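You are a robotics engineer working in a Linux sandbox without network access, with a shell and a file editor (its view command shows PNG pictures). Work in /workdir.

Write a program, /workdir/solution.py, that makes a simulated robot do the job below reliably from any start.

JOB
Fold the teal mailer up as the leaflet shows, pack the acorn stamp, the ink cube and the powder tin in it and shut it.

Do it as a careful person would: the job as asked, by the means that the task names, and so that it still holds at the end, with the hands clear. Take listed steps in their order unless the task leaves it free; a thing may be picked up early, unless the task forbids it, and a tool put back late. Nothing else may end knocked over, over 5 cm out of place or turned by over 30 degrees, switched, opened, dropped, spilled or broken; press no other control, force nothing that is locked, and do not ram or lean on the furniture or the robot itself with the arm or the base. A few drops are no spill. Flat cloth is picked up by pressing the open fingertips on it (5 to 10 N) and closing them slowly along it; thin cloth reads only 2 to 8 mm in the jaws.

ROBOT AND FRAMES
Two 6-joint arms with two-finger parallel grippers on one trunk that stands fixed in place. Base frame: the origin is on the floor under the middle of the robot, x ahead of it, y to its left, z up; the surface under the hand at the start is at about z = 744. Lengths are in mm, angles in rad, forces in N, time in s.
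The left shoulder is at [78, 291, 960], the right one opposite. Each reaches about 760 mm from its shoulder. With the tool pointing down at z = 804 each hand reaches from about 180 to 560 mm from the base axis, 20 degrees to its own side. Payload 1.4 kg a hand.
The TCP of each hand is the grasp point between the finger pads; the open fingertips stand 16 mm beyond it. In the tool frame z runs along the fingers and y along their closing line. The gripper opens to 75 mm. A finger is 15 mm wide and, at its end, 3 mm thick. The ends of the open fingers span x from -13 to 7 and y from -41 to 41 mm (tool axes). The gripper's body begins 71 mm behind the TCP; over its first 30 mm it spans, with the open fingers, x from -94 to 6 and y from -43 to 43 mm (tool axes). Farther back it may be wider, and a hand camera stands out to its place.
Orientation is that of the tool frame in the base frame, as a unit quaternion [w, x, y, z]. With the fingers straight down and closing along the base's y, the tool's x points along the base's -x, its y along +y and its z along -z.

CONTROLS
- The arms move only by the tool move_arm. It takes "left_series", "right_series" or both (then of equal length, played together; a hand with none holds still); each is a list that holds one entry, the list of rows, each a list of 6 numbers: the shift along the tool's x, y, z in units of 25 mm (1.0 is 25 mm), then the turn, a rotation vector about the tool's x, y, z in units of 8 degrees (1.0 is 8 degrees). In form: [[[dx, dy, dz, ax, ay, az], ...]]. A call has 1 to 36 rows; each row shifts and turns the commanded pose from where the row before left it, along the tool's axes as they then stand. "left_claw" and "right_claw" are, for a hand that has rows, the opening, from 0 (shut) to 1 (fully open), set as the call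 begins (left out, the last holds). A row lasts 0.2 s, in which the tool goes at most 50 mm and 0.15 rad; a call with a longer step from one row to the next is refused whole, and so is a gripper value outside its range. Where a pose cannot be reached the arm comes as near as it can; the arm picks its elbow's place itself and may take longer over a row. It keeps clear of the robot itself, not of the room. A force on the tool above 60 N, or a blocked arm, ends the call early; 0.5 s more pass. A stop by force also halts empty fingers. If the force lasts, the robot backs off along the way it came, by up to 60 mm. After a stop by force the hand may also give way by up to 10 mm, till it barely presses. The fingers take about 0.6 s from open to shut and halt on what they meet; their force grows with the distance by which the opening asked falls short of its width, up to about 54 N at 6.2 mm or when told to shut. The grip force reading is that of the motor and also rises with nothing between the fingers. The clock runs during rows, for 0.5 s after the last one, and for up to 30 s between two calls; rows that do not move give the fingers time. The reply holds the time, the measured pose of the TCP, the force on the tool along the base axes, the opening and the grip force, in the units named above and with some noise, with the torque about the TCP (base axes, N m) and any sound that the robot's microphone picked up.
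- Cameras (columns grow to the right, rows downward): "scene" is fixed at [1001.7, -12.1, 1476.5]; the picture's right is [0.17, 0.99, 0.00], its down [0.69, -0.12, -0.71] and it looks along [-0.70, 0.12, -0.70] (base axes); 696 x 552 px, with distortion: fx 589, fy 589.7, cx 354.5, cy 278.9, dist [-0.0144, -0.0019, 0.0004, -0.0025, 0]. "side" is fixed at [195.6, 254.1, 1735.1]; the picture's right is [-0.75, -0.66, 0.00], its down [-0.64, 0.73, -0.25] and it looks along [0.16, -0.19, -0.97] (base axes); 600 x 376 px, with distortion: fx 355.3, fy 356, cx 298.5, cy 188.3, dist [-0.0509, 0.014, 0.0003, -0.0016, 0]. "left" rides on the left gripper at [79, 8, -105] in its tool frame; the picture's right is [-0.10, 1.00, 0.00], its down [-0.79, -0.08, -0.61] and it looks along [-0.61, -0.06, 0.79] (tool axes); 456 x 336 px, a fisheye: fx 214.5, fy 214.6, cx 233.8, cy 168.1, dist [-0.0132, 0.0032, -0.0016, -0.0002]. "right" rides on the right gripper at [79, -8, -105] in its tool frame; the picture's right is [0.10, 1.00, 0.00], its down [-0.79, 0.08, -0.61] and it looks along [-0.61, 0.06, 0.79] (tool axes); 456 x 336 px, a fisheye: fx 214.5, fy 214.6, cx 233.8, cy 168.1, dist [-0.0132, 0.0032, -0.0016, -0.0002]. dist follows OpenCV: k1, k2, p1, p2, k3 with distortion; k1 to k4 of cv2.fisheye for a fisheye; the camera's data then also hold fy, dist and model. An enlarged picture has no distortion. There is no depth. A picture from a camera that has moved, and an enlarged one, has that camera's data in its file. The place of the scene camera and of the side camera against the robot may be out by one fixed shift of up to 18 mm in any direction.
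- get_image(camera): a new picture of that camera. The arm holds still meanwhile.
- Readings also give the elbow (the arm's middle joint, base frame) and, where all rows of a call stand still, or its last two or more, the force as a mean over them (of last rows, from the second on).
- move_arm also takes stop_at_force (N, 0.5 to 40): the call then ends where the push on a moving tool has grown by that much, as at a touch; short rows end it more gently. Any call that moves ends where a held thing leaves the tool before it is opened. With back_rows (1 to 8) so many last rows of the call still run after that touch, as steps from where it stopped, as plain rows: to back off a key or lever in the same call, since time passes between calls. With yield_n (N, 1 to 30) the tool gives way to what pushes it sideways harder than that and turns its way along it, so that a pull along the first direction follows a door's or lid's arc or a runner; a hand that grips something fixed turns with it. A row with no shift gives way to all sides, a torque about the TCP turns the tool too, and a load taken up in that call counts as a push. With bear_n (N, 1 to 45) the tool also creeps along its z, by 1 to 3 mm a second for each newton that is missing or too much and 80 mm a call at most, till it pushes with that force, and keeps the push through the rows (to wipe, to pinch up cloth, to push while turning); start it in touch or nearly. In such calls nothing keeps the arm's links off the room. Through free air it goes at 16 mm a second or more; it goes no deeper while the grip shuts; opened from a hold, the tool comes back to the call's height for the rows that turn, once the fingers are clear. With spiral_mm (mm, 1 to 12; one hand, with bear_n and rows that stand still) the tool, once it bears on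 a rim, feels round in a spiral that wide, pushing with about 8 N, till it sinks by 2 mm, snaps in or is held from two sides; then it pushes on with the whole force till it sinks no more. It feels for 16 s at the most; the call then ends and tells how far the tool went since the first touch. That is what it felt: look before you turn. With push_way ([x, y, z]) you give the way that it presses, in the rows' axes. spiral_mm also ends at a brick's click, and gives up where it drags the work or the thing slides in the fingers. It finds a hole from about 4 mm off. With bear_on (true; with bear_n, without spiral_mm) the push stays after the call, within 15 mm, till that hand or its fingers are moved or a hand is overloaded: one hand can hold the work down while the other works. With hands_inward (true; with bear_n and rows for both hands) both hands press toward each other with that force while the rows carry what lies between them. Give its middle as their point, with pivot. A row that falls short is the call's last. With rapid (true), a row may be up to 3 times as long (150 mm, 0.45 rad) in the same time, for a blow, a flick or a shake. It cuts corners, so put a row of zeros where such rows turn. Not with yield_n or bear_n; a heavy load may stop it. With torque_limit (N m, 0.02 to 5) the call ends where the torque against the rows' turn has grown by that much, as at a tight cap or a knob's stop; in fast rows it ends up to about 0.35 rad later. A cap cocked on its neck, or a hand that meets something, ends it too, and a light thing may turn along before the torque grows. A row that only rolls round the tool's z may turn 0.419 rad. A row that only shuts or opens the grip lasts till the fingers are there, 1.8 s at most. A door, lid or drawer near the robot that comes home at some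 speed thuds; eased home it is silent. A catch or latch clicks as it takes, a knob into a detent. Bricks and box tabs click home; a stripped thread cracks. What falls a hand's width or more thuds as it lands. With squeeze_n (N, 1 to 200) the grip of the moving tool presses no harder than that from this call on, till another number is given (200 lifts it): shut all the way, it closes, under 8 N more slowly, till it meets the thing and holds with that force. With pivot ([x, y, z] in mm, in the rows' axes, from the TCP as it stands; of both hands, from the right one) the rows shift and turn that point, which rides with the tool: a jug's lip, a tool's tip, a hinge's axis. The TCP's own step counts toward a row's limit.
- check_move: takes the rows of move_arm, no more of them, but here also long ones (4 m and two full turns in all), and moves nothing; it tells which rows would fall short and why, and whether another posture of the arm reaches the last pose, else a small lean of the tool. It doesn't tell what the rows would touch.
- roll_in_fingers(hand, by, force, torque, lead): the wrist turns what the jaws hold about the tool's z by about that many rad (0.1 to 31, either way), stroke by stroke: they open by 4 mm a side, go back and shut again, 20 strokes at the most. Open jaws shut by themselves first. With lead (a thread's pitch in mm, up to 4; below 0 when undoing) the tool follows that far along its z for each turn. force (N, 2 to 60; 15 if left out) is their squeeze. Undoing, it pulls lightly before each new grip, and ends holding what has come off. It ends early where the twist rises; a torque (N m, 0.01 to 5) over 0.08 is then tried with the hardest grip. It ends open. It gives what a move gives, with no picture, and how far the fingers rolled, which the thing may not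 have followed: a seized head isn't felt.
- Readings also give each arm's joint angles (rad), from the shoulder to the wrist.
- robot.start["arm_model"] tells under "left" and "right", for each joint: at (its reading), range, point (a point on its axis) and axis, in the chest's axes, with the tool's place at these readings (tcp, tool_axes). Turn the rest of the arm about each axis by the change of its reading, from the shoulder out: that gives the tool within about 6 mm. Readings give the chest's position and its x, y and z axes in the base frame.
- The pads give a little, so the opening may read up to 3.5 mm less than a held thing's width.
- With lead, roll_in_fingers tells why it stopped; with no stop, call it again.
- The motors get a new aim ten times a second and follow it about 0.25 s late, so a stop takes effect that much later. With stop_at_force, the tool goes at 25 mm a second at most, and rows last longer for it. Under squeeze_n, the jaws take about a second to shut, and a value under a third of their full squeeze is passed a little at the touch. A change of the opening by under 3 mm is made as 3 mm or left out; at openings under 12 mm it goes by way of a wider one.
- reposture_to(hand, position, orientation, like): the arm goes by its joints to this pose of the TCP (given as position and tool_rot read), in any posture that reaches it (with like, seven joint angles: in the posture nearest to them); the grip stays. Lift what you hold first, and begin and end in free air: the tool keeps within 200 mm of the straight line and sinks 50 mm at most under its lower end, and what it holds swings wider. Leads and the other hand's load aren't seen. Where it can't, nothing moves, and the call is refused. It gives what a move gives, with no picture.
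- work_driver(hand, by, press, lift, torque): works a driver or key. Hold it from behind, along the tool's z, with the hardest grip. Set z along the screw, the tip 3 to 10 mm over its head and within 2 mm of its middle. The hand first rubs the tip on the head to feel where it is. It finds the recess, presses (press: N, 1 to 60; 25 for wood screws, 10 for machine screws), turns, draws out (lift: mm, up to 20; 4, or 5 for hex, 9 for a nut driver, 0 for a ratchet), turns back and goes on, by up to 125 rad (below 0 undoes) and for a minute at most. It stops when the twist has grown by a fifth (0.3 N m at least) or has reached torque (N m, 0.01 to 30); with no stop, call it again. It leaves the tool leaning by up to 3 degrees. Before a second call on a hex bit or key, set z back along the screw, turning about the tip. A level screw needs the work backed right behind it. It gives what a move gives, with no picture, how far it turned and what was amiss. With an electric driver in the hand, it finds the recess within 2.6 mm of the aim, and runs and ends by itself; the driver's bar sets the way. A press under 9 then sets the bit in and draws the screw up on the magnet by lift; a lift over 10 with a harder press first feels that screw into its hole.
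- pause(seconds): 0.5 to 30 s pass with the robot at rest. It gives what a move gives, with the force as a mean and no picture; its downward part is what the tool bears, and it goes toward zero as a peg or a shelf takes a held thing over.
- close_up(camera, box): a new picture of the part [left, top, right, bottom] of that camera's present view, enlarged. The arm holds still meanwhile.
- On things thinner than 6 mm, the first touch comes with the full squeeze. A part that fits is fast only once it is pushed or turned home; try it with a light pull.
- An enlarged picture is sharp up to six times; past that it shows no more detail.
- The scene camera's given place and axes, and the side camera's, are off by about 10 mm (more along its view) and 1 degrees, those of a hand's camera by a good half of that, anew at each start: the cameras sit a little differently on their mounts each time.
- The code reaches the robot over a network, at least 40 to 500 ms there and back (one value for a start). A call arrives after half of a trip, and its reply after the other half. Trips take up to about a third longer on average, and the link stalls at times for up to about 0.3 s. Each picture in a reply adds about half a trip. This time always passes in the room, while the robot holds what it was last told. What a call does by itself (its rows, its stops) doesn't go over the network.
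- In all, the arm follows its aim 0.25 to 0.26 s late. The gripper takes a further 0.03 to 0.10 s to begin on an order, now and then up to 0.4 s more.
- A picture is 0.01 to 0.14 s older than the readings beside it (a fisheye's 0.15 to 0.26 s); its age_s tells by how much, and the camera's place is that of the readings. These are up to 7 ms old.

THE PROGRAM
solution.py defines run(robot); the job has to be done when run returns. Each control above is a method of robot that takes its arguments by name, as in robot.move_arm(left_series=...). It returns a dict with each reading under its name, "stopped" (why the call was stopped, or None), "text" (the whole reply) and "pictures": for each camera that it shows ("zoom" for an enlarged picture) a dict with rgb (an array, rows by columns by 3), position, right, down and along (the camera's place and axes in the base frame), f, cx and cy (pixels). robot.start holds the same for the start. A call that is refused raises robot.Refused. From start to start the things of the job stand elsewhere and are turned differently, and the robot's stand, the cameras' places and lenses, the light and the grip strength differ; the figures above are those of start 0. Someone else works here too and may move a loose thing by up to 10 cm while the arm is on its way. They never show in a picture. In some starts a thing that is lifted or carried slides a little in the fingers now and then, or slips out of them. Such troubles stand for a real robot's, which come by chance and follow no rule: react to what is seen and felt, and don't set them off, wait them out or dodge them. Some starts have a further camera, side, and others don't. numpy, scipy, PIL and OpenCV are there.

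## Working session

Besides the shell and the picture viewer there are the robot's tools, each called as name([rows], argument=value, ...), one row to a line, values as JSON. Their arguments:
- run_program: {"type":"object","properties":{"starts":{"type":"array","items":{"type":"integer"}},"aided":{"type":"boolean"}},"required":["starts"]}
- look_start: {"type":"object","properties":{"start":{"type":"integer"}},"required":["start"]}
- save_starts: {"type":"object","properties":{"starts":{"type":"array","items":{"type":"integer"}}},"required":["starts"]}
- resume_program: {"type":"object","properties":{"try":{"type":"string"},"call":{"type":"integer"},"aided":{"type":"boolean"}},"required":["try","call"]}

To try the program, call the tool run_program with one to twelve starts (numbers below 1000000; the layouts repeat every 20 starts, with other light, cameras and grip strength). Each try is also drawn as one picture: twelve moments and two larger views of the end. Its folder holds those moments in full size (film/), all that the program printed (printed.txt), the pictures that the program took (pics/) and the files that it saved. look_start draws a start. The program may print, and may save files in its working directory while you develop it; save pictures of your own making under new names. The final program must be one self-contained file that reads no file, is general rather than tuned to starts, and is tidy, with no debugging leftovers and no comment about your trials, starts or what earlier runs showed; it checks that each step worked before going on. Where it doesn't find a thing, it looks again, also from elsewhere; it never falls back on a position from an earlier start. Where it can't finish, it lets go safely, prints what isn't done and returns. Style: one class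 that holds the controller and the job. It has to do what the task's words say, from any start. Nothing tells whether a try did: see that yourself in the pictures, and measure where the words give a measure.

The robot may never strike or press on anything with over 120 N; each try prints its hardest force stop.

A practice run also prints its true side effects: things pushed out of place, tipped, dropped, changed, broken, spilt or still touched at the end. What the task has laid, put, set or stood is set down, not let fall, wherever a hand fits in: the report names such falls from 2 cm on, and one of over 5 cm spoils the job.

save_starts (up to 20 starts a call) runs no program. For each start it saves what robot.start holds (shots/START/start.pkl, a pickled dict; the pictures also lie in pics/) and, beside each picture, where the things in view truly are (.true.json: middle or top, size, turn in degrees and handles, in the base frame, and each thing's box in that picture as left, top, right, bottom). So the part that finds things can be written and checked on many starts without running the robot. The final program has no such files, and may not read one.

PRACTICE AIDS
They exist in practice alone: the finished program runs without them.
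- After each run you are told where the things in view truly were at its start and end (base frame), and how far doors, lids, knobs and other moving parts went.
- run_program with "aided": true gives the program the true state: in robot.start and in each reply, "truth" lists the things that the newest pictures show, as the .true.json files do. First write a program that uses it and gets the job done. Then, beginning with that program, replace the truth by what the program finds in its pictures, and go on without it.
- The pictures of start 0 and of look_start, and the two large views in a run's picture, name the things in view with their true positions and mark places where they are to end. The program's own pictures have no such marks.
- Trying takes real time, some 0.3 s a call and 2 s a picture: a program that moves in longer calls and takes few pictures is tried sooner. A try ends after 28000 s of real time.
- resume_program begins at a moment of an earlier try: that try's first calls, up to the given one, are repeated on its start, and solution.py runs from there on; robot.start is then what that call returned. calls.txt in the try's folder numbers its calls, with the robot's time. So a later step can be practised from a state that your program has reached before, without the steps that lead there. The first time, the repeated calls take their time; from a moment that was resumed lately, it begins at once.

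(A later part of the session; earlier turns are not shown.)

```bash
cd /workdir && sed -n 420,800p dev/sol.py
```

```text
    def go(self, hand, *aims, step=30, claw=None, **options):
        self.move({hand: aims}, step, None if claw is None else {hand: claw}, **options)

    def to(self, hand, axes, *points, tip=TIP, **options):
        self.go(hand, *[self.aim(point, axes, tip=tip) for point in points], **options)

    def shift(self, hand, *shifts, **options):
        """Stops pushing and goes to these offsets from the last aim."""
        aim, turn = self.aims[hand], self.frame()[1]
        self.go(hand, *[aim._replace(point=aim.point + turn @ shift, force=ZERO) for shift in shifts], **options)

    def grip(self, hand, claw, **options):
        self.go(hand, *[self.aims[hand]] * 3, claw=claw, **options)

    def park(self, *hands):
        self.move({hand: [Aim(vec(300, 50 - 350 * SIDE[hand], 934), leaning(0, 0, -X), TIP, ZERO)] for hand in hands})

    # ---- Seeing the mailer

    def picture(self, hand, box=None):
        """A new picture of a hand's camera, whose place is corrected for its mount and for the arm's errors."""
        if box is None:
            camera = self.robot.get_image(camera=hand)['pictures'][hand]
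        else:
            camera = self.robot.close_up(camera=hand, box=box)['pictures']['zoom']
        (read, read_axes), (tcp, axes) = self.read_pose(hand), self.pose(hand)
        camera = shifted(dict(camera, name=hand), np.kron(np.eye(2), read_axes) @ self.mount[hand])
        place = tcp + axes @ read_axes.T @ (camera['position'] - read)
        return shifted(camera, np.r_[place - camera['position'], rotvec(axes @ read_axes.T)])

    def finger_hull(self, camera, hand, side, sections):
        tcp, axes = self.pose(hand)
        corners = [(x, side * (y + self.gap(hand) / 2), z) for z, least, *ys in sections for x in (least, 6.7) for y in ys]
        return cv2.convexHull(np.round(16 * project(camera, tcp + corners @ axes.T)).astype('i4'))

    def find_mount(self, hand):
        """Finds how the hand's camera sits on its mount from where it sees the open fingertips."""
        camera = self.picture(hand, [140, 95, 325, 235])
        tcp, axes = self.pose(hand)
        light = np.log(camera['rgb'][..., 1:].astype('f4').sum(2) + 20)
        tips = tcp + [(6.7, side * (self.gap(hand) / 2 + 1), 16) for side in (-1, 1)] @ axes.T
        seen = project(camera, tips)
        for side, pixel in zip((-1, 1), seen):
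            shape = np.zeros(light.shape, 'u1')
            cv2.fillConvexPoly(shape, self.finger_hull(camera, hand, side, FINGER[:2]), 255, cv2.LINE_AA, 4)
            shape = shape.astype('f4')
            u, v = np.round(pixel).astype(int)
            pattern = cv2.getRectSubPix(cv2.GaussianBlur(shape, (0, 0), 2.5) - shape, (61, 61), (int(u), int(v)))
            match = cv2.getRectSubPix(cv2.filter2D(light, -1, pattern - pattern.mean()), (151, 151), (int(u), int(v)))
            match = cv2.resize(match, None, fx=4, fy=4, interpolation=cv2.INTER_CUBIC)
            pixel += (np.array(cv2.minMaxLoc(match)[3]) + .5) / 4 - 75.5
        to_base = np.kron(np.eye(2), axes)
        spread = vec(8, 8, 8, .01, .01, .01)
        self.mount[hand] += spread * least_squares(
            lambda e: np.r_[2 * (project(shifted(camera, to_base @ (e * spread)), tips) - seen).ravel(), e],
            np.zeros(6)).x - np.r_[ROUNDING, ZERO]

    def develop(self, camera):
        """Adds how teal each pixel is, in all (`teal`) and for its brightness (`share`); NaN on the hands."""
        rgb = cv2.GaussianBlur(camera['rgb'].astype('f4'), (0, 0), .8)
        hidden = np.zeros(rgb.shape[:2], 'u1')
        for hand in HANDS:
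            for side in (-1, 1):
                body = [(z, -94, -self.gap(hand) / 2, 44 - self.gap(hand) / 2) for z in (-70, -200)]
                for sections in (FINGER[:2], FINGER[1:3], FINGER[2:], body):
                    cv2.fillConvexPoly(hidden, self.finger_hull(camera, hand, side, sections), 1, shift=4)
        other = OTHER[camera['name']]
        for middle, radius in zip(self.balls(other, self.joints(other))[0], BULK[:, 4]):
            size = camera['f'] * (radius + 5) / np.linalg.norm(middle - camera['position'])
            cv2.circle(hidden, project(camera, middle).astype(int).tolist(), int(size), 1, -1)
        if camera.get('model') == 'fisheye':
            rows, columns = np.indices(hidden.shape)
            hidden[np.hypot(columns - camera['cx'], rows - camera['cy']) > 1.04 * camera['f']] = 1
        rgb[cv2.dilate(hidden, np.ones((5, 5), 'u1')) > 0] = np.nan
        red, rest = rgb[..., 0] + 1, rgb[..., 1:].mean(2) + 1
        if camera['name'] not in self.table_hue:
            origin = self.frame()[0]
            span = np.arange(-200, 201, 8)
            colours = sample(rgb, project(camera, grid(origin[0] + 50 + .7 * span, origin[1] + 1.4 * span, origin[2]))) + 1
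            hues = colours[..., 0] / colours[..., 1:].mean(2)
            colours = colours[hues > np.nanpercentile(hues, 8) + .25]
            self.table_hue[camera['name']] = np.median(colours / colours[:, :1], 0)
        hue = self.table_hue[camera['name']]
        teal = rest - red * hue[1:].mean()
        return dict(camera, smooth=rgb / hue, teal=teal, share=np.clip(teal / (rest + 4) / .22 - 1, -1, 1))

    def panel_frames(self, folds):
        """Turn and shift that take each flat panel to its place in the base frame."""
        origin, turn = self.frame()
        turns, shifts = {None: turn}, {None: origin}
        for (name, panel), angle in zip(PANELS.items(), np.radians(folds)):
            turns[name] = turns[panel.parent] @ rot(panel.axis * angle)
            shifts[name] = shifts[panel.parent] + (turns[panel.parent] - turns[name]) @ panel.hinge
        return np.array([turns[name] for name in PANELS]), np.array([shifts[name] for name in PANELS])

    def depth(self, frames, eye, points):
        """How far beyond each point the ray to it first meets the mailer."""
        reach = np.full(len(points), np.inf)
        for number, (turn, shift) in enumerate(zip(*frames)):
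            start, rays = (eye - shift) @ turn, unit(points - eye) @ turn
            length = (np.copysign(1.5, start[2]) - start[2]) / (rays[:, 2] + 1e-9)
            u, v = np.clip(2 * (start[:2] + rays[:, :2] * length[:, None]) + 600.5, 0, 1199).astype(int).T
            reach = np.where((self.labels[v, u] == number) & (length > 0), np.minimum(reach, length), reach)
        return reach - np.linalg.norm(points - eye, axis=1)

    def edges(self, camera, folds):
        """The rim points in view: numbers, flat and true places, ways out, and which border on the table."""
        frames, eye = self.panel_frames(folds), camera['position']
        turns, shifts = frames[0][RIM_PANEL], frames[1][RIM_PANEL]
        flat = RIM + 1.5 * Z * np.sign(((eye - shifts) * turns[..., 2]).sum(1))[:, None]
        points, out = np.einsum('nij,nj->ni', turns, flat) + shifts, np.einsum('nij,nj->ni', turns, RIM_OUT)
        slant = abs((unit(points - eye) * turns[..., 2]).sum(1))
        beyond = self.depth(frames, eye, points + 6 * out)
        keep = np.flatnonzero((self.depth(frames, eye, points - out) > -3) & (beyond > 5) & (slant > .17))
        return keep, flat[keep], points[keep], out[keep], np.isinf(beyond[keep])

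    def seek(self, camera, reach, turn):
        """Moves the mailer's place to where its outline best matches the picture, within these bounds."""
        _, _, points, out, outer = self.edges(camera, self.folds)
        origin = self.frame()[0]
        points, out = points[outer][::3] - origin, out[outer][::3]
        steps = np.linspace(-reach, reach, 2 * int(reach // 14) + 5)
        shifts = grid(steps, steps, 0).reshape(-1, 1, 3)
        best = (-np.inf, ZERO, 0)
        for yaw in np.radians(np.linspace(-turn, turn, 2 * int(turn // 5) + 3)):
            inside, outside = (sample(camera['share'], project(camera, origin + shifts + (points + d * out) @ rot(yaw * Z).T))
                               for d in (-10, 10))
            score = np.nansum(inside - outside, 1)
            best = max(best, (score.max(), shifts[score.argmax(), 0], yaw), key=lambda entry: entry[0])
        self.estimate[PLACE] += [*best[1], best[2]]

    def silhouette(self, camera, folds):
        turns, shifts = (part[RIM_PANEL] for part in self.panel_frames(folds))
        pixels = np.round(16 * project(camera, np.einsum('nij,nj->ni', turns, RIM) + shifts)).astype('i4')
        inside = np.zeros(camera['share'].shape, 'u1')
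        for number in NUMBER.values():
            cv2.fillPoly(inside, [pixels[RIM_PANEL == number]], 1, shift=4)
        return inside > 0

    def settle(self, camera):
        """The folds, within their play, whose silhouette matches the picture best."""
        def merit(folds):
            stray = np.square((folds - self.folds) / (self.play + 1e-6)).sum()
            return np.nansum(camera['share'][self.silhouette(camera, folds)]) - 40 * stray

        folds, moves = self.folds, np.diag(self.play)[self.play > 2]
        if self.play[NUMBER['back']] and self.play[NUMBER['lid']]:
            moves = [*moves, 4. * np.array([(name == 'back') - 1.3 * (name == 'lid') for name in PANELS])]
        for span in (3, 1.5, .7):
            for move in moves:
                folds = max((folds + move * part for part in np.linspace(-span, span, 7)), key=merit)
        return folds

    def fit(self, camera, doubt, start, windows):
        """Fits the camera's place and the folds that have play to the edges in the picture.

        Gives the camera's motion, its remaining doubt, the folds, their play and the share of the outline found.
        """
        free = np.flatnonzero(self.play)
        prior = np.diag(np.r_[np.zeros(6), self.play[free] ** -2])
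        prior[:6, :6] = np.linalg.inv(doubt)
        change = np.r_[np.zeros(6), (start - self.folds)[free]]
        nudges = np.r_[[.1] * 3, [1e-3] * 3, [.1] * len(free)]

        def folds(values):
            angles = self.folds.copy()
            angles[free] += values[6:]
            return angles

        def pixels(values, flat):
            turns, shifts = (part[RIM_PANEL[keep]] for part in self.panel_frames(folds(values)))
            return project(shifted(camera, values), np.einsum('nij,nj->ni', turns, flat) + shifts)

        for window in windows:
            keep, flat, _, _, outer = self.edges(shifted(camera, change), folds(change))
            here = pixels(change, flat)
            normals = unit(pixels(change, flat + np.cross(Z, RIM_OUT[keep])) - here)[:, ::-1] * [1, -1]
            normals *= np.sign((normals * (pixels(change, flat + RIM_OUT[keep]) - here)).sum(1))[:, None]
            offsets = np.arange(-window - 1, window + 1.1, .25)
            line = here[:, None] + normals[:, None] * offsets[:, None]
            if window > 4:
                profile = 30 * sample(camera['share'], line)
            else:
                profile = sample(camera['teal'], line)
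            drop = profile[:, :-8] - profile[:, 8:]
            in_view = np.isfinite(drop[:, drop.shape[1] // 2])
            drop = np.nan_to_num(np.where(outer[:, None], drop, abs(drop) * (window <= 4)))
            index = (drop * (1 - .3 * (offsets[4:-4] / window) ** 2 * (window > 4))).argmax(1)
            miss = offsets[4:-4][index]
            found = in_view & (drop.max(1) > (7 if window > 4 else 4.5)) & (abs(miss) < window)
            slope = np.column_stack([((pixels(change + n, flat) - here) * normals).sum(1) / n.sum()
                                     for n in np.diag(nudges)])
            noise, step = max(.5, window / 5), 0 * change
            for softness in (4, 2, 1, 1):
                weight = found * np.where(outer, .12, .04) / (noise ** 2 + ((miss - slope @ step) / softness) ** 2)
                sureness = prior + slope.T @ (weight[:, None] * slope)
                step = np.linalg.solve(sureness, slope.T @ (weight * miss) - prior @ change)
            change = change + step
        good = found & (abs(miss) < 1.6)
        self.debug = (here, in_view, outer, good)
        left_over, play = np.linalg.inv(sureness), 0 * self.play
        play[free] = np.minimum(self.play[free], np.hypot(np.sqrt(left_over.diagonal()[6:]), 3))
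        return change[:6], left_over[:6, :6], folds(change), play, good[outer].sum() / (in_view[outer].sum() + 5)

    def loosen(self, shift):
        """Allows for the mailer having slid by about so much."""
        self.doubt[PLACE, PLACE] += np.diag([shift, shift, 0, shift / 150]) ** 2

    def look(self, hand, slid=2, search=False):
        """Updates the mailer's place, its folds and the arm's errors; says whether the picture fitted."""
        camera, read = self.develop(self.picture(hand)), self.chain(hand, self.joints(hand))
        before, results = (self.estimate, self.doubt), []
        for reach in (0, 35, 120):
            self.estimate, self.doubt = before[0].copy(), before[1].copy()
            self.loosen(slid + reach / 3)
            if reach:
                self.seek(camera, reach, reach / 3)
            lever = np.zeros((6, len(self.estimate)))
            lever[:, PLACE] = -carry(camera['position'] - self.frame()[0])[:, [0, 1, 2, 5]]
            lever[:, ERRORS[hand]] = carry(camera['position'] - read[0]) @ self.error_basis(hand, *read)
            doubt = lever @ self.doubt @ lever.T + np.diag([.7] * 3 + [.004] * 3) ** 2
            windows = (24, 18, 13, 9, 6, 4, 3, 3)[0 if search or reach else 2:]
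            motion, left_over, folds, play, share = self.fit(camera, doubt, self.settle(camera), windows)
            gain = self.doubt @ lever.T @ np.linalg.inv(doubt)
            results.append((share - .25 * (reach and not search), self.estimate + gain @ motion,
                            self.doubt - gain @ (doubt - left_over) @ gain.T, folds, play))
            if share > (.75 if search else .5):
                break
        best = max(results, key=lambda result: result[0])
        self.estimate, self.doubt, self.folds, self.play = best[1:] if best[0] > .5 else (*before, self.folds, self.play)
        return best[0] > .5

    def fold(self, name):
        return self.folds[NUMBER[name]]

    def expect(self, angles, play=6):
        """Notes at what angles these folds should now stand, give or take `play`."""
        for name, angle in angles.items():
            self.folds[NUMBER[name]], self.play[NUMBER[name]] = angle, play

    def inspect(self, hand, slid=4, views=None):
        """Looks at the mailer from above, and from elsewhere if that picture doesn't fit."""
        k = SIDE[hand]
        for x, y, z in views or ((130, -20, 150), (170, 20, 170), (110, -50, 200)):
            self.to(hand, leaning(-20 * k, 10, -Y), (k * x, y, z))
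            if self.look(hand, slid, search=True):
                return
        raise Trouble("the mailer doesn't look as it should")

    def check(self, name, least, most):
        if not least <= self.fold(name) <= most:
            raise Trouble(f'the {name} panel stands at {self.fold(name):.0f} degrees')

    def calibrate(self, hand):
        """Learns an arm's errors by looking at the mailer with the wrist in various postures."""
        k = SIDE[hand]
        self.claw[hand] = 1.
        for number, (x, y, z, to_x, to_y, camera) in enumerate((
                (-20, 60, 130, 10, 10, -X), (-20, 130, 80, 15, 45, -X), (-20, 130, 80, 20, -10, -X),
                (-70, 45, 80, 15, 0, -k * Y), (30, 60, 70, 5, 35, -k * Y))):
            place = self.frame()[0]
            point = vec(np.clip(place[0], 340, 420) + x, place[1] - k * y, place[2] + z)
            self.go(hand, Aim(point, leaning(to_x, k * to_y, camera), TIP, ZERO))
            if number == 0:
                self.find_mount(hand)
            self.look(hand, slid=1, search=True)

    def find_mailer(self):
        self.park(RIGHT)
        for x, y in ((390, 170), (340, 90), (430, 250)):
            self.go(LEFT, Aim(vec(x, y, 920), leaning(-10, 0, -X), TIP, ZERO), claw=1)
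            self.estimate[PLACE][:2] = 380, 170
            self.seek(self.develop(self.picture(LEFT)), 200, 180)
            if self.look(LEFT, slid=20, search=True):
                break
        else:
            raise Trouble("the mailer isn't in view")
        self.calibrate(LEFT)
        self.park(LEFT)
        self.calibrate(RIGHT)

    # ---- Making room

    def chart(self, cameras):
        """Maps how far each spot of the table is from any sharp edge but the mailer's own."""
        origin, turn = self.frame()
        spots = grid(*CHART, origin[2] - 1.5)
        u, v = np.moveaxis(np.clip(2 * (spots - origin) @ turn[:, :2] + 600, 0, 1199).astype(int), 2, 0)
        rooms = []
        for camera in cameras:
            light = (70 * np.log1p(cv2.GaussianBlur(camera['rgb'].astype('f4'), (0, 0), 1.3) / 15)).astype('u1')
            seen = distance(np.isnan(camera['share'])) > 14
            edge = (cv2.Canny(light, 13, 22, L2gradient=True) > 0) & seen
            edge &= distance(self.silhouette(camera, self.folds)) > 4
            edge, seen = (sample(mask.astype('f4'), project(camera, spots)) > .2 for mask in (edge, seen))
            edge &= distance(self.labels[v, u] < 255) > 4
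            _, parts, sizes, _ = cv2.connectedComponentsWithStats((distance(edge) < 2).astype('u1'))
            edge &= sizes[parts, 2:4].max(2) > 16
            seen &= np.linalg.norm(spots - camera['position'], axis=2) < 620
            rooms.append(np.where(seen, 2 * distance(edge), np.inf))
        self.room = np.take_along_axis(np.sort(rooms, 0), np.isfinite(rooms).sum(0)[None] // 2, 0)[0]

    def laid(self, places, points):
        """The x and y of these points of the mailer at each of these places (x, y, yaw in degrees)."""
        (x, y, yaw), (right, back) = places.T[..., None], np.transpose(points)[:2]
        return x + right * cos(yaw) - back * sin(yaw), y + right * sin(yaw) + back * cos(yaw)

    def clearance(self, places, outline):
        return self.room[tuple(np.clip((value - span[0]) / 2, 0, len(span) - 1).astype(int)
                               for value, span in zip(self.laid(places, outline), CHART))].min(1)

    def place(self):
        x, y, _, yaw = self.estimate[PLACE]
        return vec(x, y, (np.degrees(yaw) + 270) % 360 - 270)

    def best_place(self, outline, wish, spread):
        """The place nearest to `wish` that has room for this outline and for the hand in front, and a free way there."""
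        places = np.stack(np.meshgrid(np.arange(260, 470, 5.), np.arange(40, 280, 10.), np.arange(-112, -58, 4.)), -1)
        places = np.vstack([self.place(), places.reshape(-1, 3)])
        cost = np.square((places - wish) / spread).sum(1)
        cost += np.square(np.maximum(0, (230, 160) - self.laid(places, [(25, -111), (-218, -35)])[0]) / 7).sum(1)
        cost += np.interp(self.clearance(places, outline), [2, 4, 10, 22], [400, 25, 5, 0])
        for part in (.35, .7):
            cost += 40 * (self.clearance(places[0] + part * (places - places[0]), outline) < 2)
        return places[cost.argmin()]

    def survey(self):
        cameras = []
        for hand, places in ((RIGHT, (-70,)), (LEFT, (120, 320))):
            self.park(OTHER[hand])
            for y in places:
                for x, lean in ((350, -22), (440, 18)):
                    self.go(hand, Aim(vec(x, y, self.frame()[0][2] + 170), leaning(lean, 0, -X), TIP, ZERO), claw=0)
                    cameras.append(self.develop(self.picture(hand)))
        self.chart(cameras)

    def haul(self, hand, goal):
        """Slides the mailer over the table to a place, by the hand that pinches it."""
        origin, way, aim = self.frame()[0], goal - self.place(), self.aims[hand]
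        shift, turn, before = way * (1, 1, 0), np.radians(way) * Z, self.lag(hand, aim)
        self.go(hand, *[aim._replace(point=origin + shift * t + rot(turn * t) @ (aim.point - origin), axes=rot(turn * t) @ aim.axes)
                        for t in np.linspace(0, 1, 3 + int(np.linalg.norm(way * (1, 1, 2)) / 12))], step=15)
        self.catch_up(hand, before)
        self.estimate[PLACE] += [*shift, turn[2]]
        self.loosen(5)

    def catch_up(self, hand, allowed=ZERO):
        """Aims farther for a moment, until a hand that trails over the table is there."""
        goal = self.aims[hand]
        for _ in range(3):
            lag = (self.lag(hand, goal) - allowed) * (1, 1, 0)
            if np.linalg.norm(lag) < 3 or self.load(hand) > 22:
                break
            self.go(hand, self.aims[hand]._replace(point=self.aims[hand].point + .8 * lag), step=8)
        self.go(hand, goal, step=10)

    def pushes(self, nook, goal):
        """Pushes at one nook: how far each would leave the mailer from the goal, its hand, stroke and outcome."""
        spot, (heading, leeway, run_up) = vec(*nook[:2], 0), nook[2:]
        start, landing = (self.aim(spot - back * compass(heading), np.eye(3)).point for back in (0, run_up))
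        room = min(12, self.clearance(self.place()[None], RIM)[0])
        if self.clearance(landing[None], [ZERO]) < 5:
            return
        for angle in self.place()[2] + heading + np.linspace(-leeway, leeway, 9):
            yaw = self.place()[2]
            for length in range(5, 160, 5):
                arm, end = rot(np.radians(yaw) * Z) @ (spot - 55 * Y), start + length * compass(angle)
                yaw += np.degrees(5 * np.cross(arm, compass(angle))[2] / (130 ** 2 + arm @ arm))
                place = vec(*(end - rot(np.radians(yaw) * Z) @ spot)[:2], yaw)
                reach, hand = min((np.linalg.norm(([landing, end] - arm['point'][0])[:, :2], axis=1).max(), hand)
                                  for hand, arm in self.arms.items())
                if abs(angle - yaw - heading) > leeway + 5 or min(landing[0], end[0]) < 215 or reach > 660:
                    break
                cramped = max(0, room - self.clearance(place[None], RIM)[0])
                yield np.linalg.norm((goal - place) * (1, .8, 2.3)) + 2 * cramped, nook, hand, end - start, place

    def shove(self, nook, hand, stroke, place):
        """Sets a fingertip on the table at a nook of the flat mailer and slides it along."""
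        self.park(OTHER[hand])
        spot, run_up = vec(*nook[:2], -2), nook[4] * compass(nook[2])
        outward = (self.aim(spot, np.eye(3)).point + stroke / 2 - self.arms[hand]['point'][0]) * (1, 1, 0)
```

```bash
cd /workdir && sed -n 800,1150p dev/sol.py
```

```text
        outward = (self.aim(spot, np.eye(3)).point + stroke / 2 - self.arms[hand]['point'][0]) * (1, 1, 0)
        reach = np.linalg.norm(outward) + abs(stroke @ unit(outward)) / 2
        outward, stroke = [unit(outward), stroke] @ self.frame()[1]
        lean = np.interp(reach, [420, 660], [28, 45], left=0)
        axes = facing(outward * sin(lean) - Z * cos(lean), -outward)
        spot, force = spot + 6.7 * sin(lean) * Z, 3 * unit(stroke) - 5 * Z
        self.to(hand, axes, spot - run_up + 60 * Z, claw=0)
        self.look(hand)
        self.to(hand, axes, spot - run_up + 8 * Z)
        self.go(hand, self.aim(spot - run_up, axes, -4 * Z), self.aim(spot, axes, 3 * unit(run_up) - 5 * Z),
                self.aim(spot + unit(stroke), axes, force), self.aim(spot + stroke, axes, force), step=7)
        self.catch_up(hand)
        self.shift(hand, 6 * Z - 4 * unit(stroke), 110 * Z, step=20)
        self.estimate[PLACE] += [*(place - self.place())[:2], 0, np.radians(place - self.place())[2]]
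        if not self.look(hand, 4 + np.linalg.norm(stroke) / 8, search=True):
            self.inspect(hand)

    def lay_out(self):
        """Pushes the flat mailer, bit by bit, to where both hands can work on it."""
        self.spot(THINGS)
        self.survey()
        goal = self.best_place(np.vstack([RIM, (25, -119, 0), (-25, -119, 0)]), vec(380, 130, -84), vec(30, 60, 12))
        nooks = list(NOOKS)
        for count in range(14):
            before = self.place()
            best = min((push for nook in nooks for push in self.pushes(nook, goal)), key=lambda push: push[0], default=None)
            if best is None or np.linalg.norm((goal - before) / (6, 12, 3)) < 1.5 + count / 10:
                break
            self.shove(*best[1:])
            if np.linalg.norm(self.place() - before) < np.linalg.norm(best[-1] - before) / 4 - 1:
                nooks.remove(best[1])
        if np.linalg.norm((goal - self.place()) / (6, 12, 3)) > 5:
            raise Trouble("the mailer doesn't slide into place")

    # ---- Ways to handle card

    def hold(self, hand, x, y, force, axes):
        """Presses the mailer on the table with the shut fingertips."""
        self.to(hand, axes, (x, y, 90), claw=0)
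        self.look(hand)
        point = vec(x, y, 1.5 + abs(axes[2]) @ (6.7, 2.5, 0))
        self.to(hand, axes, point + 12 * Z)
        self.go(hand, *[self.aim(point, axes, force * part) for part in (0, .3, .6, 1)], step=10)

    def hold_floor(self, hand):
        k = SIDE[hand]
        if not self.aims[hand].force.any():
            self.hold(hand, 25 * k, 0, vec(-2 * k, 0, -36), leaning(-35 * k, 8, k * X))

    def unhold(self, hand, height=85):
        self.shift(hand, ZERO, step=12)
        self.shift(hand, height * Z)

    def lever_up(self, hand, hinge, way, radius, angle, camera, tilt=8, push=8, lift=2, press=4):
        """Sets a fingertip against the cut edge of a flat panel and swings the panel up by that edge."""
        axes = leaning(*tilt * way[:2], camera)
        at = partial(self.aim, axes=axes, tip=pad(axes, way, .7))
        edge = hinge - radius * way - Z
        start = edge - np.clip(at(edge).point[0] - 205, 6, 11) * way
        self.go(hand, at(edge + 45 * Z), claw=.7)
        self.look(hand)
        self.go(hand, at(start + 8 * Z))
        self.go(hand, at(start), at(start + 2 * way, force=-press * Z),
                at(edge, force=7 * way - press * Z), at(edge, force=push * way - 2 * Z), step=5)
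        arc = [at(hinge - Z - radius * inward, force=push * inward + lift * onward)
               for inward, onward in (swung(way, t) for t in np.arange(2, angle + 1, 2))]
        for part in filter(None, (arc[:8], arc[8:])):
            self.go(hand, *part, step=8)
            reached = self.tip(hand) - hinge
            if np.linalg.norm(reached) < radius - 8:
                break
        self.go(hand, at(hinge + unit(reached) * (radius + 12)), step=15)
        return np.linalg.norm(reached) > radius - 8

    def sweep(self, hand, axes, tip, hinge, way, radius, start, end, deep=0, push=0, **options):
        """Follows a panel's edge round its hinge, with the fingers `deep` past the edge."""
        fingers, aims = unit(way * (axes[:, 2] @ way) + Z * axes[2, 2]), []
        for t in np.linspace(start, end, int(abs(start - end) / 8) + 2):
            inward, onward = swung(way, t)
            point = hinge - radius * inward + deep * (fingers if fingers @ onward < 0 else inward) - 1.5 * onward
            aims.append(self.aim(point, axes, push * (onward + max(0, cos(t)) * inward), tip))
        self.go(hand, *aims, step=15, **options)

    def bear_down(self, hand, aims, height):
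        """Presses on from aim to aim, till the fingertip is down at about this height."""
        for aim in aims:
            self.go(hand, aim, step=5)
            if self.tip(hand)[2] - .3 * self.load(hand) < height or self.load(hand) > 42:
                break

    # ---- Front and back walls

    def raise_front(self):
        """Lifts floor and front wall about the back crease, pinches the wall, and lays the floor down again."""
        self.park(LEFT)
        x = -25 if 232 < self.aim((-25, -111, 0), np.eye(3)).point[0] < 300 else 25
        hinge, radius = vec(x, 54, 0), 165.5
        self.hold(RIGHT, x + 56, 100, vec(0, -2, -36), leaning(-45, -8, X + .6 * Y))
        for tilt, push in ((3, 7), (7, 7), (0, 6), (5, 10)):
            if self.lever_up(LEFT, hinge, Y, radius, 66, -X, tilt, push):
                break
        else:
            raise Trouble("the front edge doesn't come up")
        axes = leaning(0, 10, -X)
        follow = partial(self.sweep, LEFT, axes, pad(axes, Y, .7), hinge, Y)
        follow(radius + 16, 66, 55)
        self.expect({'floor': 24}, 8)
        self.expect({'front': 0}, 4)
        self.look(LEFT)
        follow(radius + 14, 55, self.fold('floor') + 3)
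        self.to(LEFT, axes, hinge - radius * swung(Y, self.fold('floor') - 2)[0] - (0, 11, 20), tip=pad(axes, Y, .7))
        follow(radius, self.fold('floor'), 70, 24, 2)

        def wall(floor, slope):
            point = hinge - 108 * swung(Y, floor)[0] - 31 * swung(Y, slope)[0]
            return self.aim(point, leaning(0, 90 - slope, -X))

        self.go(LEFT, *[wall(68, 76)] * 4, claw=0)
        if not 1 < self.gap(LEFT) < 5:
            raise Trouble("the front wall isn't between the fingers")
        self.go(LEFT, *[wall(floor, 84) for floor in (60, 50, 38)], step=15)
        self.unhold(RIGHT, 30)
        self.shift(RIGHT, vec(100, 0, 50), vec(190, -50, 100))
        self.go(LEFT, *[wall(floor, 88) for floor in (28, 18, 9, 0)],
                *[wall(0, slope) for slope in (100, 110, 120, 105, 90)], step=15)
        self.haul(LEFT, self.best_place(RIM.clip((-230, -56, 0), (230, 195, 0)), vec(378, 130, -84), vec(15, 50, 8)))
        self.go(LEFT, wall(0, 78), wall(0, 62), step=15)
        self.expect({'front': 60, 'back': self.fold('floor'), 'lid': 0})
        self.expect({'floor': 0}, 0)
        self.inspect(RIGHT, views=((240, -20, 150), (270, 30, 170)))
        self.grip(LEFT, .5)
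        self.shift(LEFT, vec(0, -22, 48), vec(-30, -10, 110), vec(-220, 30, 130))

    def crease_front(self):
        """Bends the front wall flat onto the floor, so that it springs back to upright."""
        axes, hinge = leaning(22, 10, -X), vec(-50, -54, 0)
        tip = pad(axes, Y, .5)

        def over(angle, force=0):
            push = 4 * sin(angle) * Y - force * Z if force else ZERO
            return self.aim(hinge + 3 * Z - 51 * swung(Y, angle)[0], axes, push, tip)

        self.hold(RIGHT, 42, 28, vec(0, -2, -38), leaning(-45, 10, X))
        self.to(LEFT, axes, (-150, -90, 110), (-50, -105, 75), tip=tip, claw=.5)
        self.look(LEFT)
        self.to(LEFT, axes, (-50, -105, 25), tip=tip)
        self.sweep(LEFT, axes, tip, hinge, Y, 57.5, 50, 115, 13, 4)
        self.go(LEFT, over(122, 2), over(134, 4), step=6)
        self.bear_down(LEFT, [over(angle, force) for angle, force in np.linspace((140, 10), (168, 36), 9)], 13)
        self.go(LEFT, over(140), over(110), over(80), step=12)
        self.to(LEFT, axes, (-50, -72, 42), (-50, -101, 42), (-50, -101, 42), (-50, -85, 46), tip=tip, step=10)
        self.to(LEFT, axes, (-50, -85, 100), (-170, -50, 110), tip=tip)
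        self.expect({'front': 80, 'left front ear': -38, 'right front ear': -38})

    def raise_back(self):
        """Takes the lid by its wing and cranks the back wall over, with the lid kept upright."""
        axes, hinge = leaning(15, 0, X), vec(-100, 54, 0)
        tip = pad(axes, -Y, .8)
        self.to(LEFT, leaning(20, 10, -Y), (-150, 0, 160))
        self.hold(RIGHT, 25, -29, vec(0, 2, -38), leaning(-38, 32, X))
        self.inspect(LEFT, views=((150, 0, 160), (180, 30, 180)))
        start = self.fold('back') - 3
        behind = hinge - 151 * swung(-Y, start)[0] + vec(-7, 17, -18)
        self.to(LEFT, axes, (-107, 110, behind[2] + 65), behind + 60 * Z, behind, tip=tip, claw=.8)
        self.sweep(LEFT, axes, tip, hinge, -Y, 151, start, 80, 20, 2)

        def crank(wall, lid, press=0, push=0):
            inward, onward = swung(-Y, wall)
            return self.aim(hinge - 58 * inward - 25 * swung(-Y, lid)[0], leaning(15, lid - 90, X),
                            push * onward - press * Z, TIP + 43 * vec(-sin(15), 0, cos(15)))

        self.go(LEFT, *[crank(83, 83, 0, 4)] * 4, claw=0)
        if not 1 < self.gap(LEFT) < 5:
            raise Trouble("the lid's wing isn't between the fingers")
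        self.go(LEFT, crank(100, 98, 0, 4), crank(115, 110, 0, 5), crank(130, 115, 0, 7), step=8)
        self.bear_down(LEFT, [crank(*values, 9) for values in np.linspace((140, 111, 2), (167, 90, 24), 8)], 37)
        self.go(LEFT, crank(150, 90, 0, 6), crank(130, 85, 0, 4), crank(110, 80, 0, 2), crank(95, 72), crank(79, 64), step=8)
        self.grip(LEFT, .6)
        self.shift(LEFT, vec(-70, 0, 30), vec(-100, -50, 30))
        self.expect({'back': 80, 'lid': -28, 'left back ear': -38, 'right back ear': -38})
        self.unhold(RIGHT, 100)

    def fold_ears(self, hand):
        """Bends the two ears of one side far in, so that they spring back to a right angle."""
        k = SIDE[hand]
        if self.aims[hand].force.any():
            self.unhold(hand)
        self.inspect(hand)
        self.to(hand, leaning(-25 * k, 0, -Y), (200 * k, -20, 110), claw=0)
        self.hold_floor(OTHER[hand])

        def push(j, angle, clear=4, axes=None):
            along, onward = vec(k * cos(angle), -j * sin(angle), 0), vec(-k * sin(angle), -j * cos(angle), 0)
            point = vec(92.4 * k, 55 * j, np.interp(angle, [-10, 105, 166], [12, 30, 24]) + 2 * (clear > 6))
            point += (37 * along if angle > 0 else 50 * along - 13 * k * X) - clear * onward
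            if axes is None:
                axes = leaning(-36 * k, np.interp(angle, [50, 120], [0, 18] if j > 0 else [10, 0]), k * X)
            return self.aim(point, axes, 2 * onward)

        def bend(j, start):
            self.to(hand, steep, (165 * k, 60 * j, 70))
            self.look(hand)
            self.go(hand, self.aim((152 * k, (70 - start) * j, 25), steep), push(j, start, 20), step=20)
            for angles in (np.linspace(start, 72, 11), np.linspace(80, 166, 9)):
                self.go(hand, *[push(j, t) for t in angles], step=12)
                if np.linalg.norm(self.lag(hand, self.aims[hand])) > 15:
                    return False
            return True

        low, steep = leaning(-60 * k, 0, -Y), leaning(-36 * k, 0, k * X)
        self.to(hand, low, (190 * k, 90, 60))
        self.look(hand)
        self.to(hand, low, (160 * k, 115, 20))
        self.go(hand, push(1, -40, 30, low), *[push(1, t, 7, low) for t in np.linspace(-40, 85, 10)], step=12)
        self.to(hand, low, (135 * k, 70, 24), (175 * k, 70, 60), (175 * k, 60, 80))
        self.expect({hand + ' back ear': 38, 'back': 82})
        for j, start, name in ((1, 15, 'back'), (-1, -40, 'front')):
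            for _ in range(3):
                if bend(j, start):
                    break
                self.to(hand, steep, (160 * k, 60 * j, 40), (160 * k, 30 * j, 75), (75 * k, 35 * j, 75))
                self.to(hand, steep, *[(75 * k, y * j, z) for y, z in ((35, 47), (62, 47), (45, 50), (45, 75))], step=12)
                start = min(start, -15)
            else:
                raise Trouble(f"the {name} ear doesn't go round")
            self.go(hand, *[push(j, t) for t in (140, 110, 80, 55)], step=15)
            self.to(hand, steep, (150 * k, 10 * j, 40), (160 * k, 0, 70))
            self.expect({f'{hand} {name} ear': 85, name: 77})

    def square_walls(self):
        """Nudges the front and back walls upright, so that the side walls pass over the ears."""
        axes = leaning(36, 0, -X)
        self.to(LEFT, axes, (-170, -60, 45), (-130, -90, 45), (-75, -90, 42))
        self.to(LEFT, axes, (-75, -52, 42), step=12)
        self.to(LEFT, axes, (-75, -80, 42), (-150, -80, 60), (-200, 0, 80))
        self.expect({'front': 89})
        axes = leaning(68, 0, -Y)
        self.to(LEFT, axes, (-190, 80, 60))
        self.look(LEFT)
        self.to(LEFT, axes, (-150, 88, 28), (-78, 88, 28))
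        self.to(LEFT, axes, (-78, 50, 28), step=12)
        self.to(LEFT, axes, (-78, 80, 28), (-150, 85, 28), (-190, 60, 80))
        self.expect({'back': 88})

    # ---- Side walls

    def raise_side(self, hand):
        """Lifts the inner wall, pinches it, and sets the creases above and below the outer wall."""
        k = SIDE[hand]
        way, hinge = -k * X, vec(154 * k, -6, 0)
        if self.aims[hand].force.any():
            self.unhold(hand)
        self.to(hand, leaning(0, 0, -Y), (230 * k, -6, 90))
        self.hold_floor(OTHER[hand])
        for tilt, push in ((3, 7), (7, 7), (0, 6), (5, 10)):
            if self.lever_up(hand, hinge, way, 64, 56, -Y, tilt, push, 1.6):
                break
        else:
            raise Trouble("the side's edge doesn't come up")
        axes = leaning(-25 * k, 12, -Y)
        follow = partial(self.sweep, hand, axes, pad(axes, way, .6), hinge, way)
        follow(82, 56, 20, 15, claw=.6)
        follow(64, 24, 62, 22, 1.6)

        def wall(outer, inner, push=0):
            inward = swung(way, outer)[0]
            point = vec(95.7 * k, -8, 0) - 58.3 * inward - 42 * swung(way, inner)[0]
            return self.aim(point, leaning(k * (inner - 90), 15, -Y), push * inward)

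        self.go(hand, *[wall(3, 65)] * 4, claw=0)
        if not 1 < self.gap(hand) < 5:
            raise Trouble("the inner wall isn't between the fingers")
        self.go(hand, wall(3, 70, 6), wall(3, 90, 8), wall(3, 112, 8), step=10)
        self.go(hand, wall(30, 112, 3), wall(55, 112), wall(80, 112), step=10)
        self.go(hand, wall(40, 90), step=10)
        self.grip(hand, .5)
        self.shift(hand, vec(0, -10, 40))

    def crease_side(self, hand):
        """Bends the wall's top and its foot further, so that the side stands like a tent."""
        k = SIDE[hand]

        def at(x, z, inward=0, down=0):
            return self.aim((k * x, -8, z), leaning(-10 * k, 20, -Y), vec(-k * inward, 0, -down))

        self.go(hand, at(200, 100), at(190, 60), claw=0)
        self.go(hand, at(150, 58, 2), at(135, 55, 4, 3), at(128, 40, 4, 6), at(130, 25, 5, 8), at(132, 16, 7, 9), step=8)
        self.go(hand, at(130, 30), at(130, 60), at(160, 75), step=8)
        axes = leaning(-45 * k, 20, -Y)
        self.to(hand, axes, (190 * k, -8, 60), (180 * k, -8, 12))
        follow = partial(self.sweep, hand, axes, TIP, vec(95.7 * k, -8, 0), -k * X, 60)
        follow(20, 92, 14, 2)
        follow(92, 35, 14)
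        self.to(hand, axes, (190 * k, -8, 30))

    def roll_side(self, hand):
        """Gathers the tent between the fingers, squeezes its foot and strokes it down till its tabs click."""
        k, clicks = SIDE[hand], self.clicks
        axes = leaning(-45 * k, 22, -Y)
        self.to(hand, axes, (230 * k, -10, 120), (215 * k, -10, 28), tip=pad(axes, -k * X, .75), claw=.75)
        for tilt, claw, x, z in ((45, .75, 128, 28), (40, .72, 113, 37), (35, .7, 98, 40), (20, .65, 98, 35),
                                 (10, .56, 98, 30), (3, .42, 98, 28), (0, .34, 98, 22), (0, .38, 98, 14)):
            axes = leaning(-tilt * k, 15, -Y)
            self.to(hand, axes, (x * k, -5, z), tip=pad(axes, -k * X, claw), step=8, claw=claw)
        for z in (15, 30, 15, 30):
            if self.claw[hand] < .3:
                self.to(hand, axes, (92.4 * k, -5, z))
            self.to(hand, axes, *[(92.4 * k, -5, z)] * 3, claw=0)
            self.grip(hand, 0, squeeze_n=10)
            self.go(hand, self.aim((92.4 * k, -5, 5), axes, -22 * Z), step=5)
            self.to(hand, axes, (92.4 * k, -5, 8), claw=.18, squeeze_n=200)
            if self.clicks > clicks:
                break
        self.to(hand, axes, (92.4 * k, -5, 12), claw=.35)
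        self.to(hand, axes, (92.4 * k, -15, 80), (200 * k, -15, 100))
        if self.clicks == clicks:
            raise Trouble("the tabs didn't click")
        self.expect({hand + ' outer': 90, hand + ' top': 88, hand + ' inner': 92, 'front': 90, 'back': 89,
                     hand + ' front ear': 90, hand + ' back ear': 90}, 0)

    # ---- Packing

    def find_block(self, camera, name, xs, ys, ground):
        """Finds the stamp or the ink cube as what its warm silhouettes at top and foot have in common.

        Most of the stamp is of one hue; the cube is half orange and half white.
        """
        size, coloured = BLOCKS[name]
        top, foot = (np.log(sample(camera['smooth'], project(camera, grid(xs, ys, ground + size[2] - down))) + 4)
                     for down in (0, coloured))
        warmths, redness = [top @ (1, 0, -1), foot @ (1, 0, -1)], top @ (1, -1, 0)
        dim = np.median(np.nan_to_num(top[..., 0])) - .35
        for level in (0, .09, .18, .27, .4, .55):
            shapes = [(warmth > level).astype('u1') for warmth in warmths]
            for shape in shapes:
                for contour in cv2.findContours(shape, cv2.RETR_LIST, cv2.CHAIN_APPROX_SIMPLE)[0]:
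                    if max(cv2.minAreaRect(contour)[1]) < 70:
                        cv2.fillConvexPoly(shape, cv2.convexHull(contour), 1)
            count, parts = cv2.connectedComponents((distance(distance(~np.all(shapes, 0)) > 6) <= 6).astype('u1'))
            for part in (parts == number for number in range(1, count)):
                middle, sides, angle = cv2.minAreaRect(np.argwhere(part))
                misfit = abs(np.sort(sides)[::-1] - size[:2]).sum() + 60 * max(0, 1 - part.sum() / (np.prod(sides) + 1))
                halved = np.ptp(np.nanpercentile(redness[part], (10, 70))) > .175
                printed = np.ptp(np.nanpercentile(warmths[0][part], (10, 95))) > .3
                if halved == (name == CUBE) and printed and np.nanmedian(top[part, 0]) > dim:
                    yield Thing(1.1 - misfit / 30, vec(xs[0] + middle[0], ys[0] + middle[1], ground), angle, sides)

    def find_tin(self, camera, xs, ys, ground):
        """Finds the tin by its round top, which is lighter and creamier than what is round it."""
        red, _, blue = np.moveaxis(np.log(sample(camera['smooth'], project(camera, grid(xs, ys, ground + 18))) + 4), 2, 0)
        cream = cv2.blur(np.nan_to_num(red - blue), (5, 5))
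```

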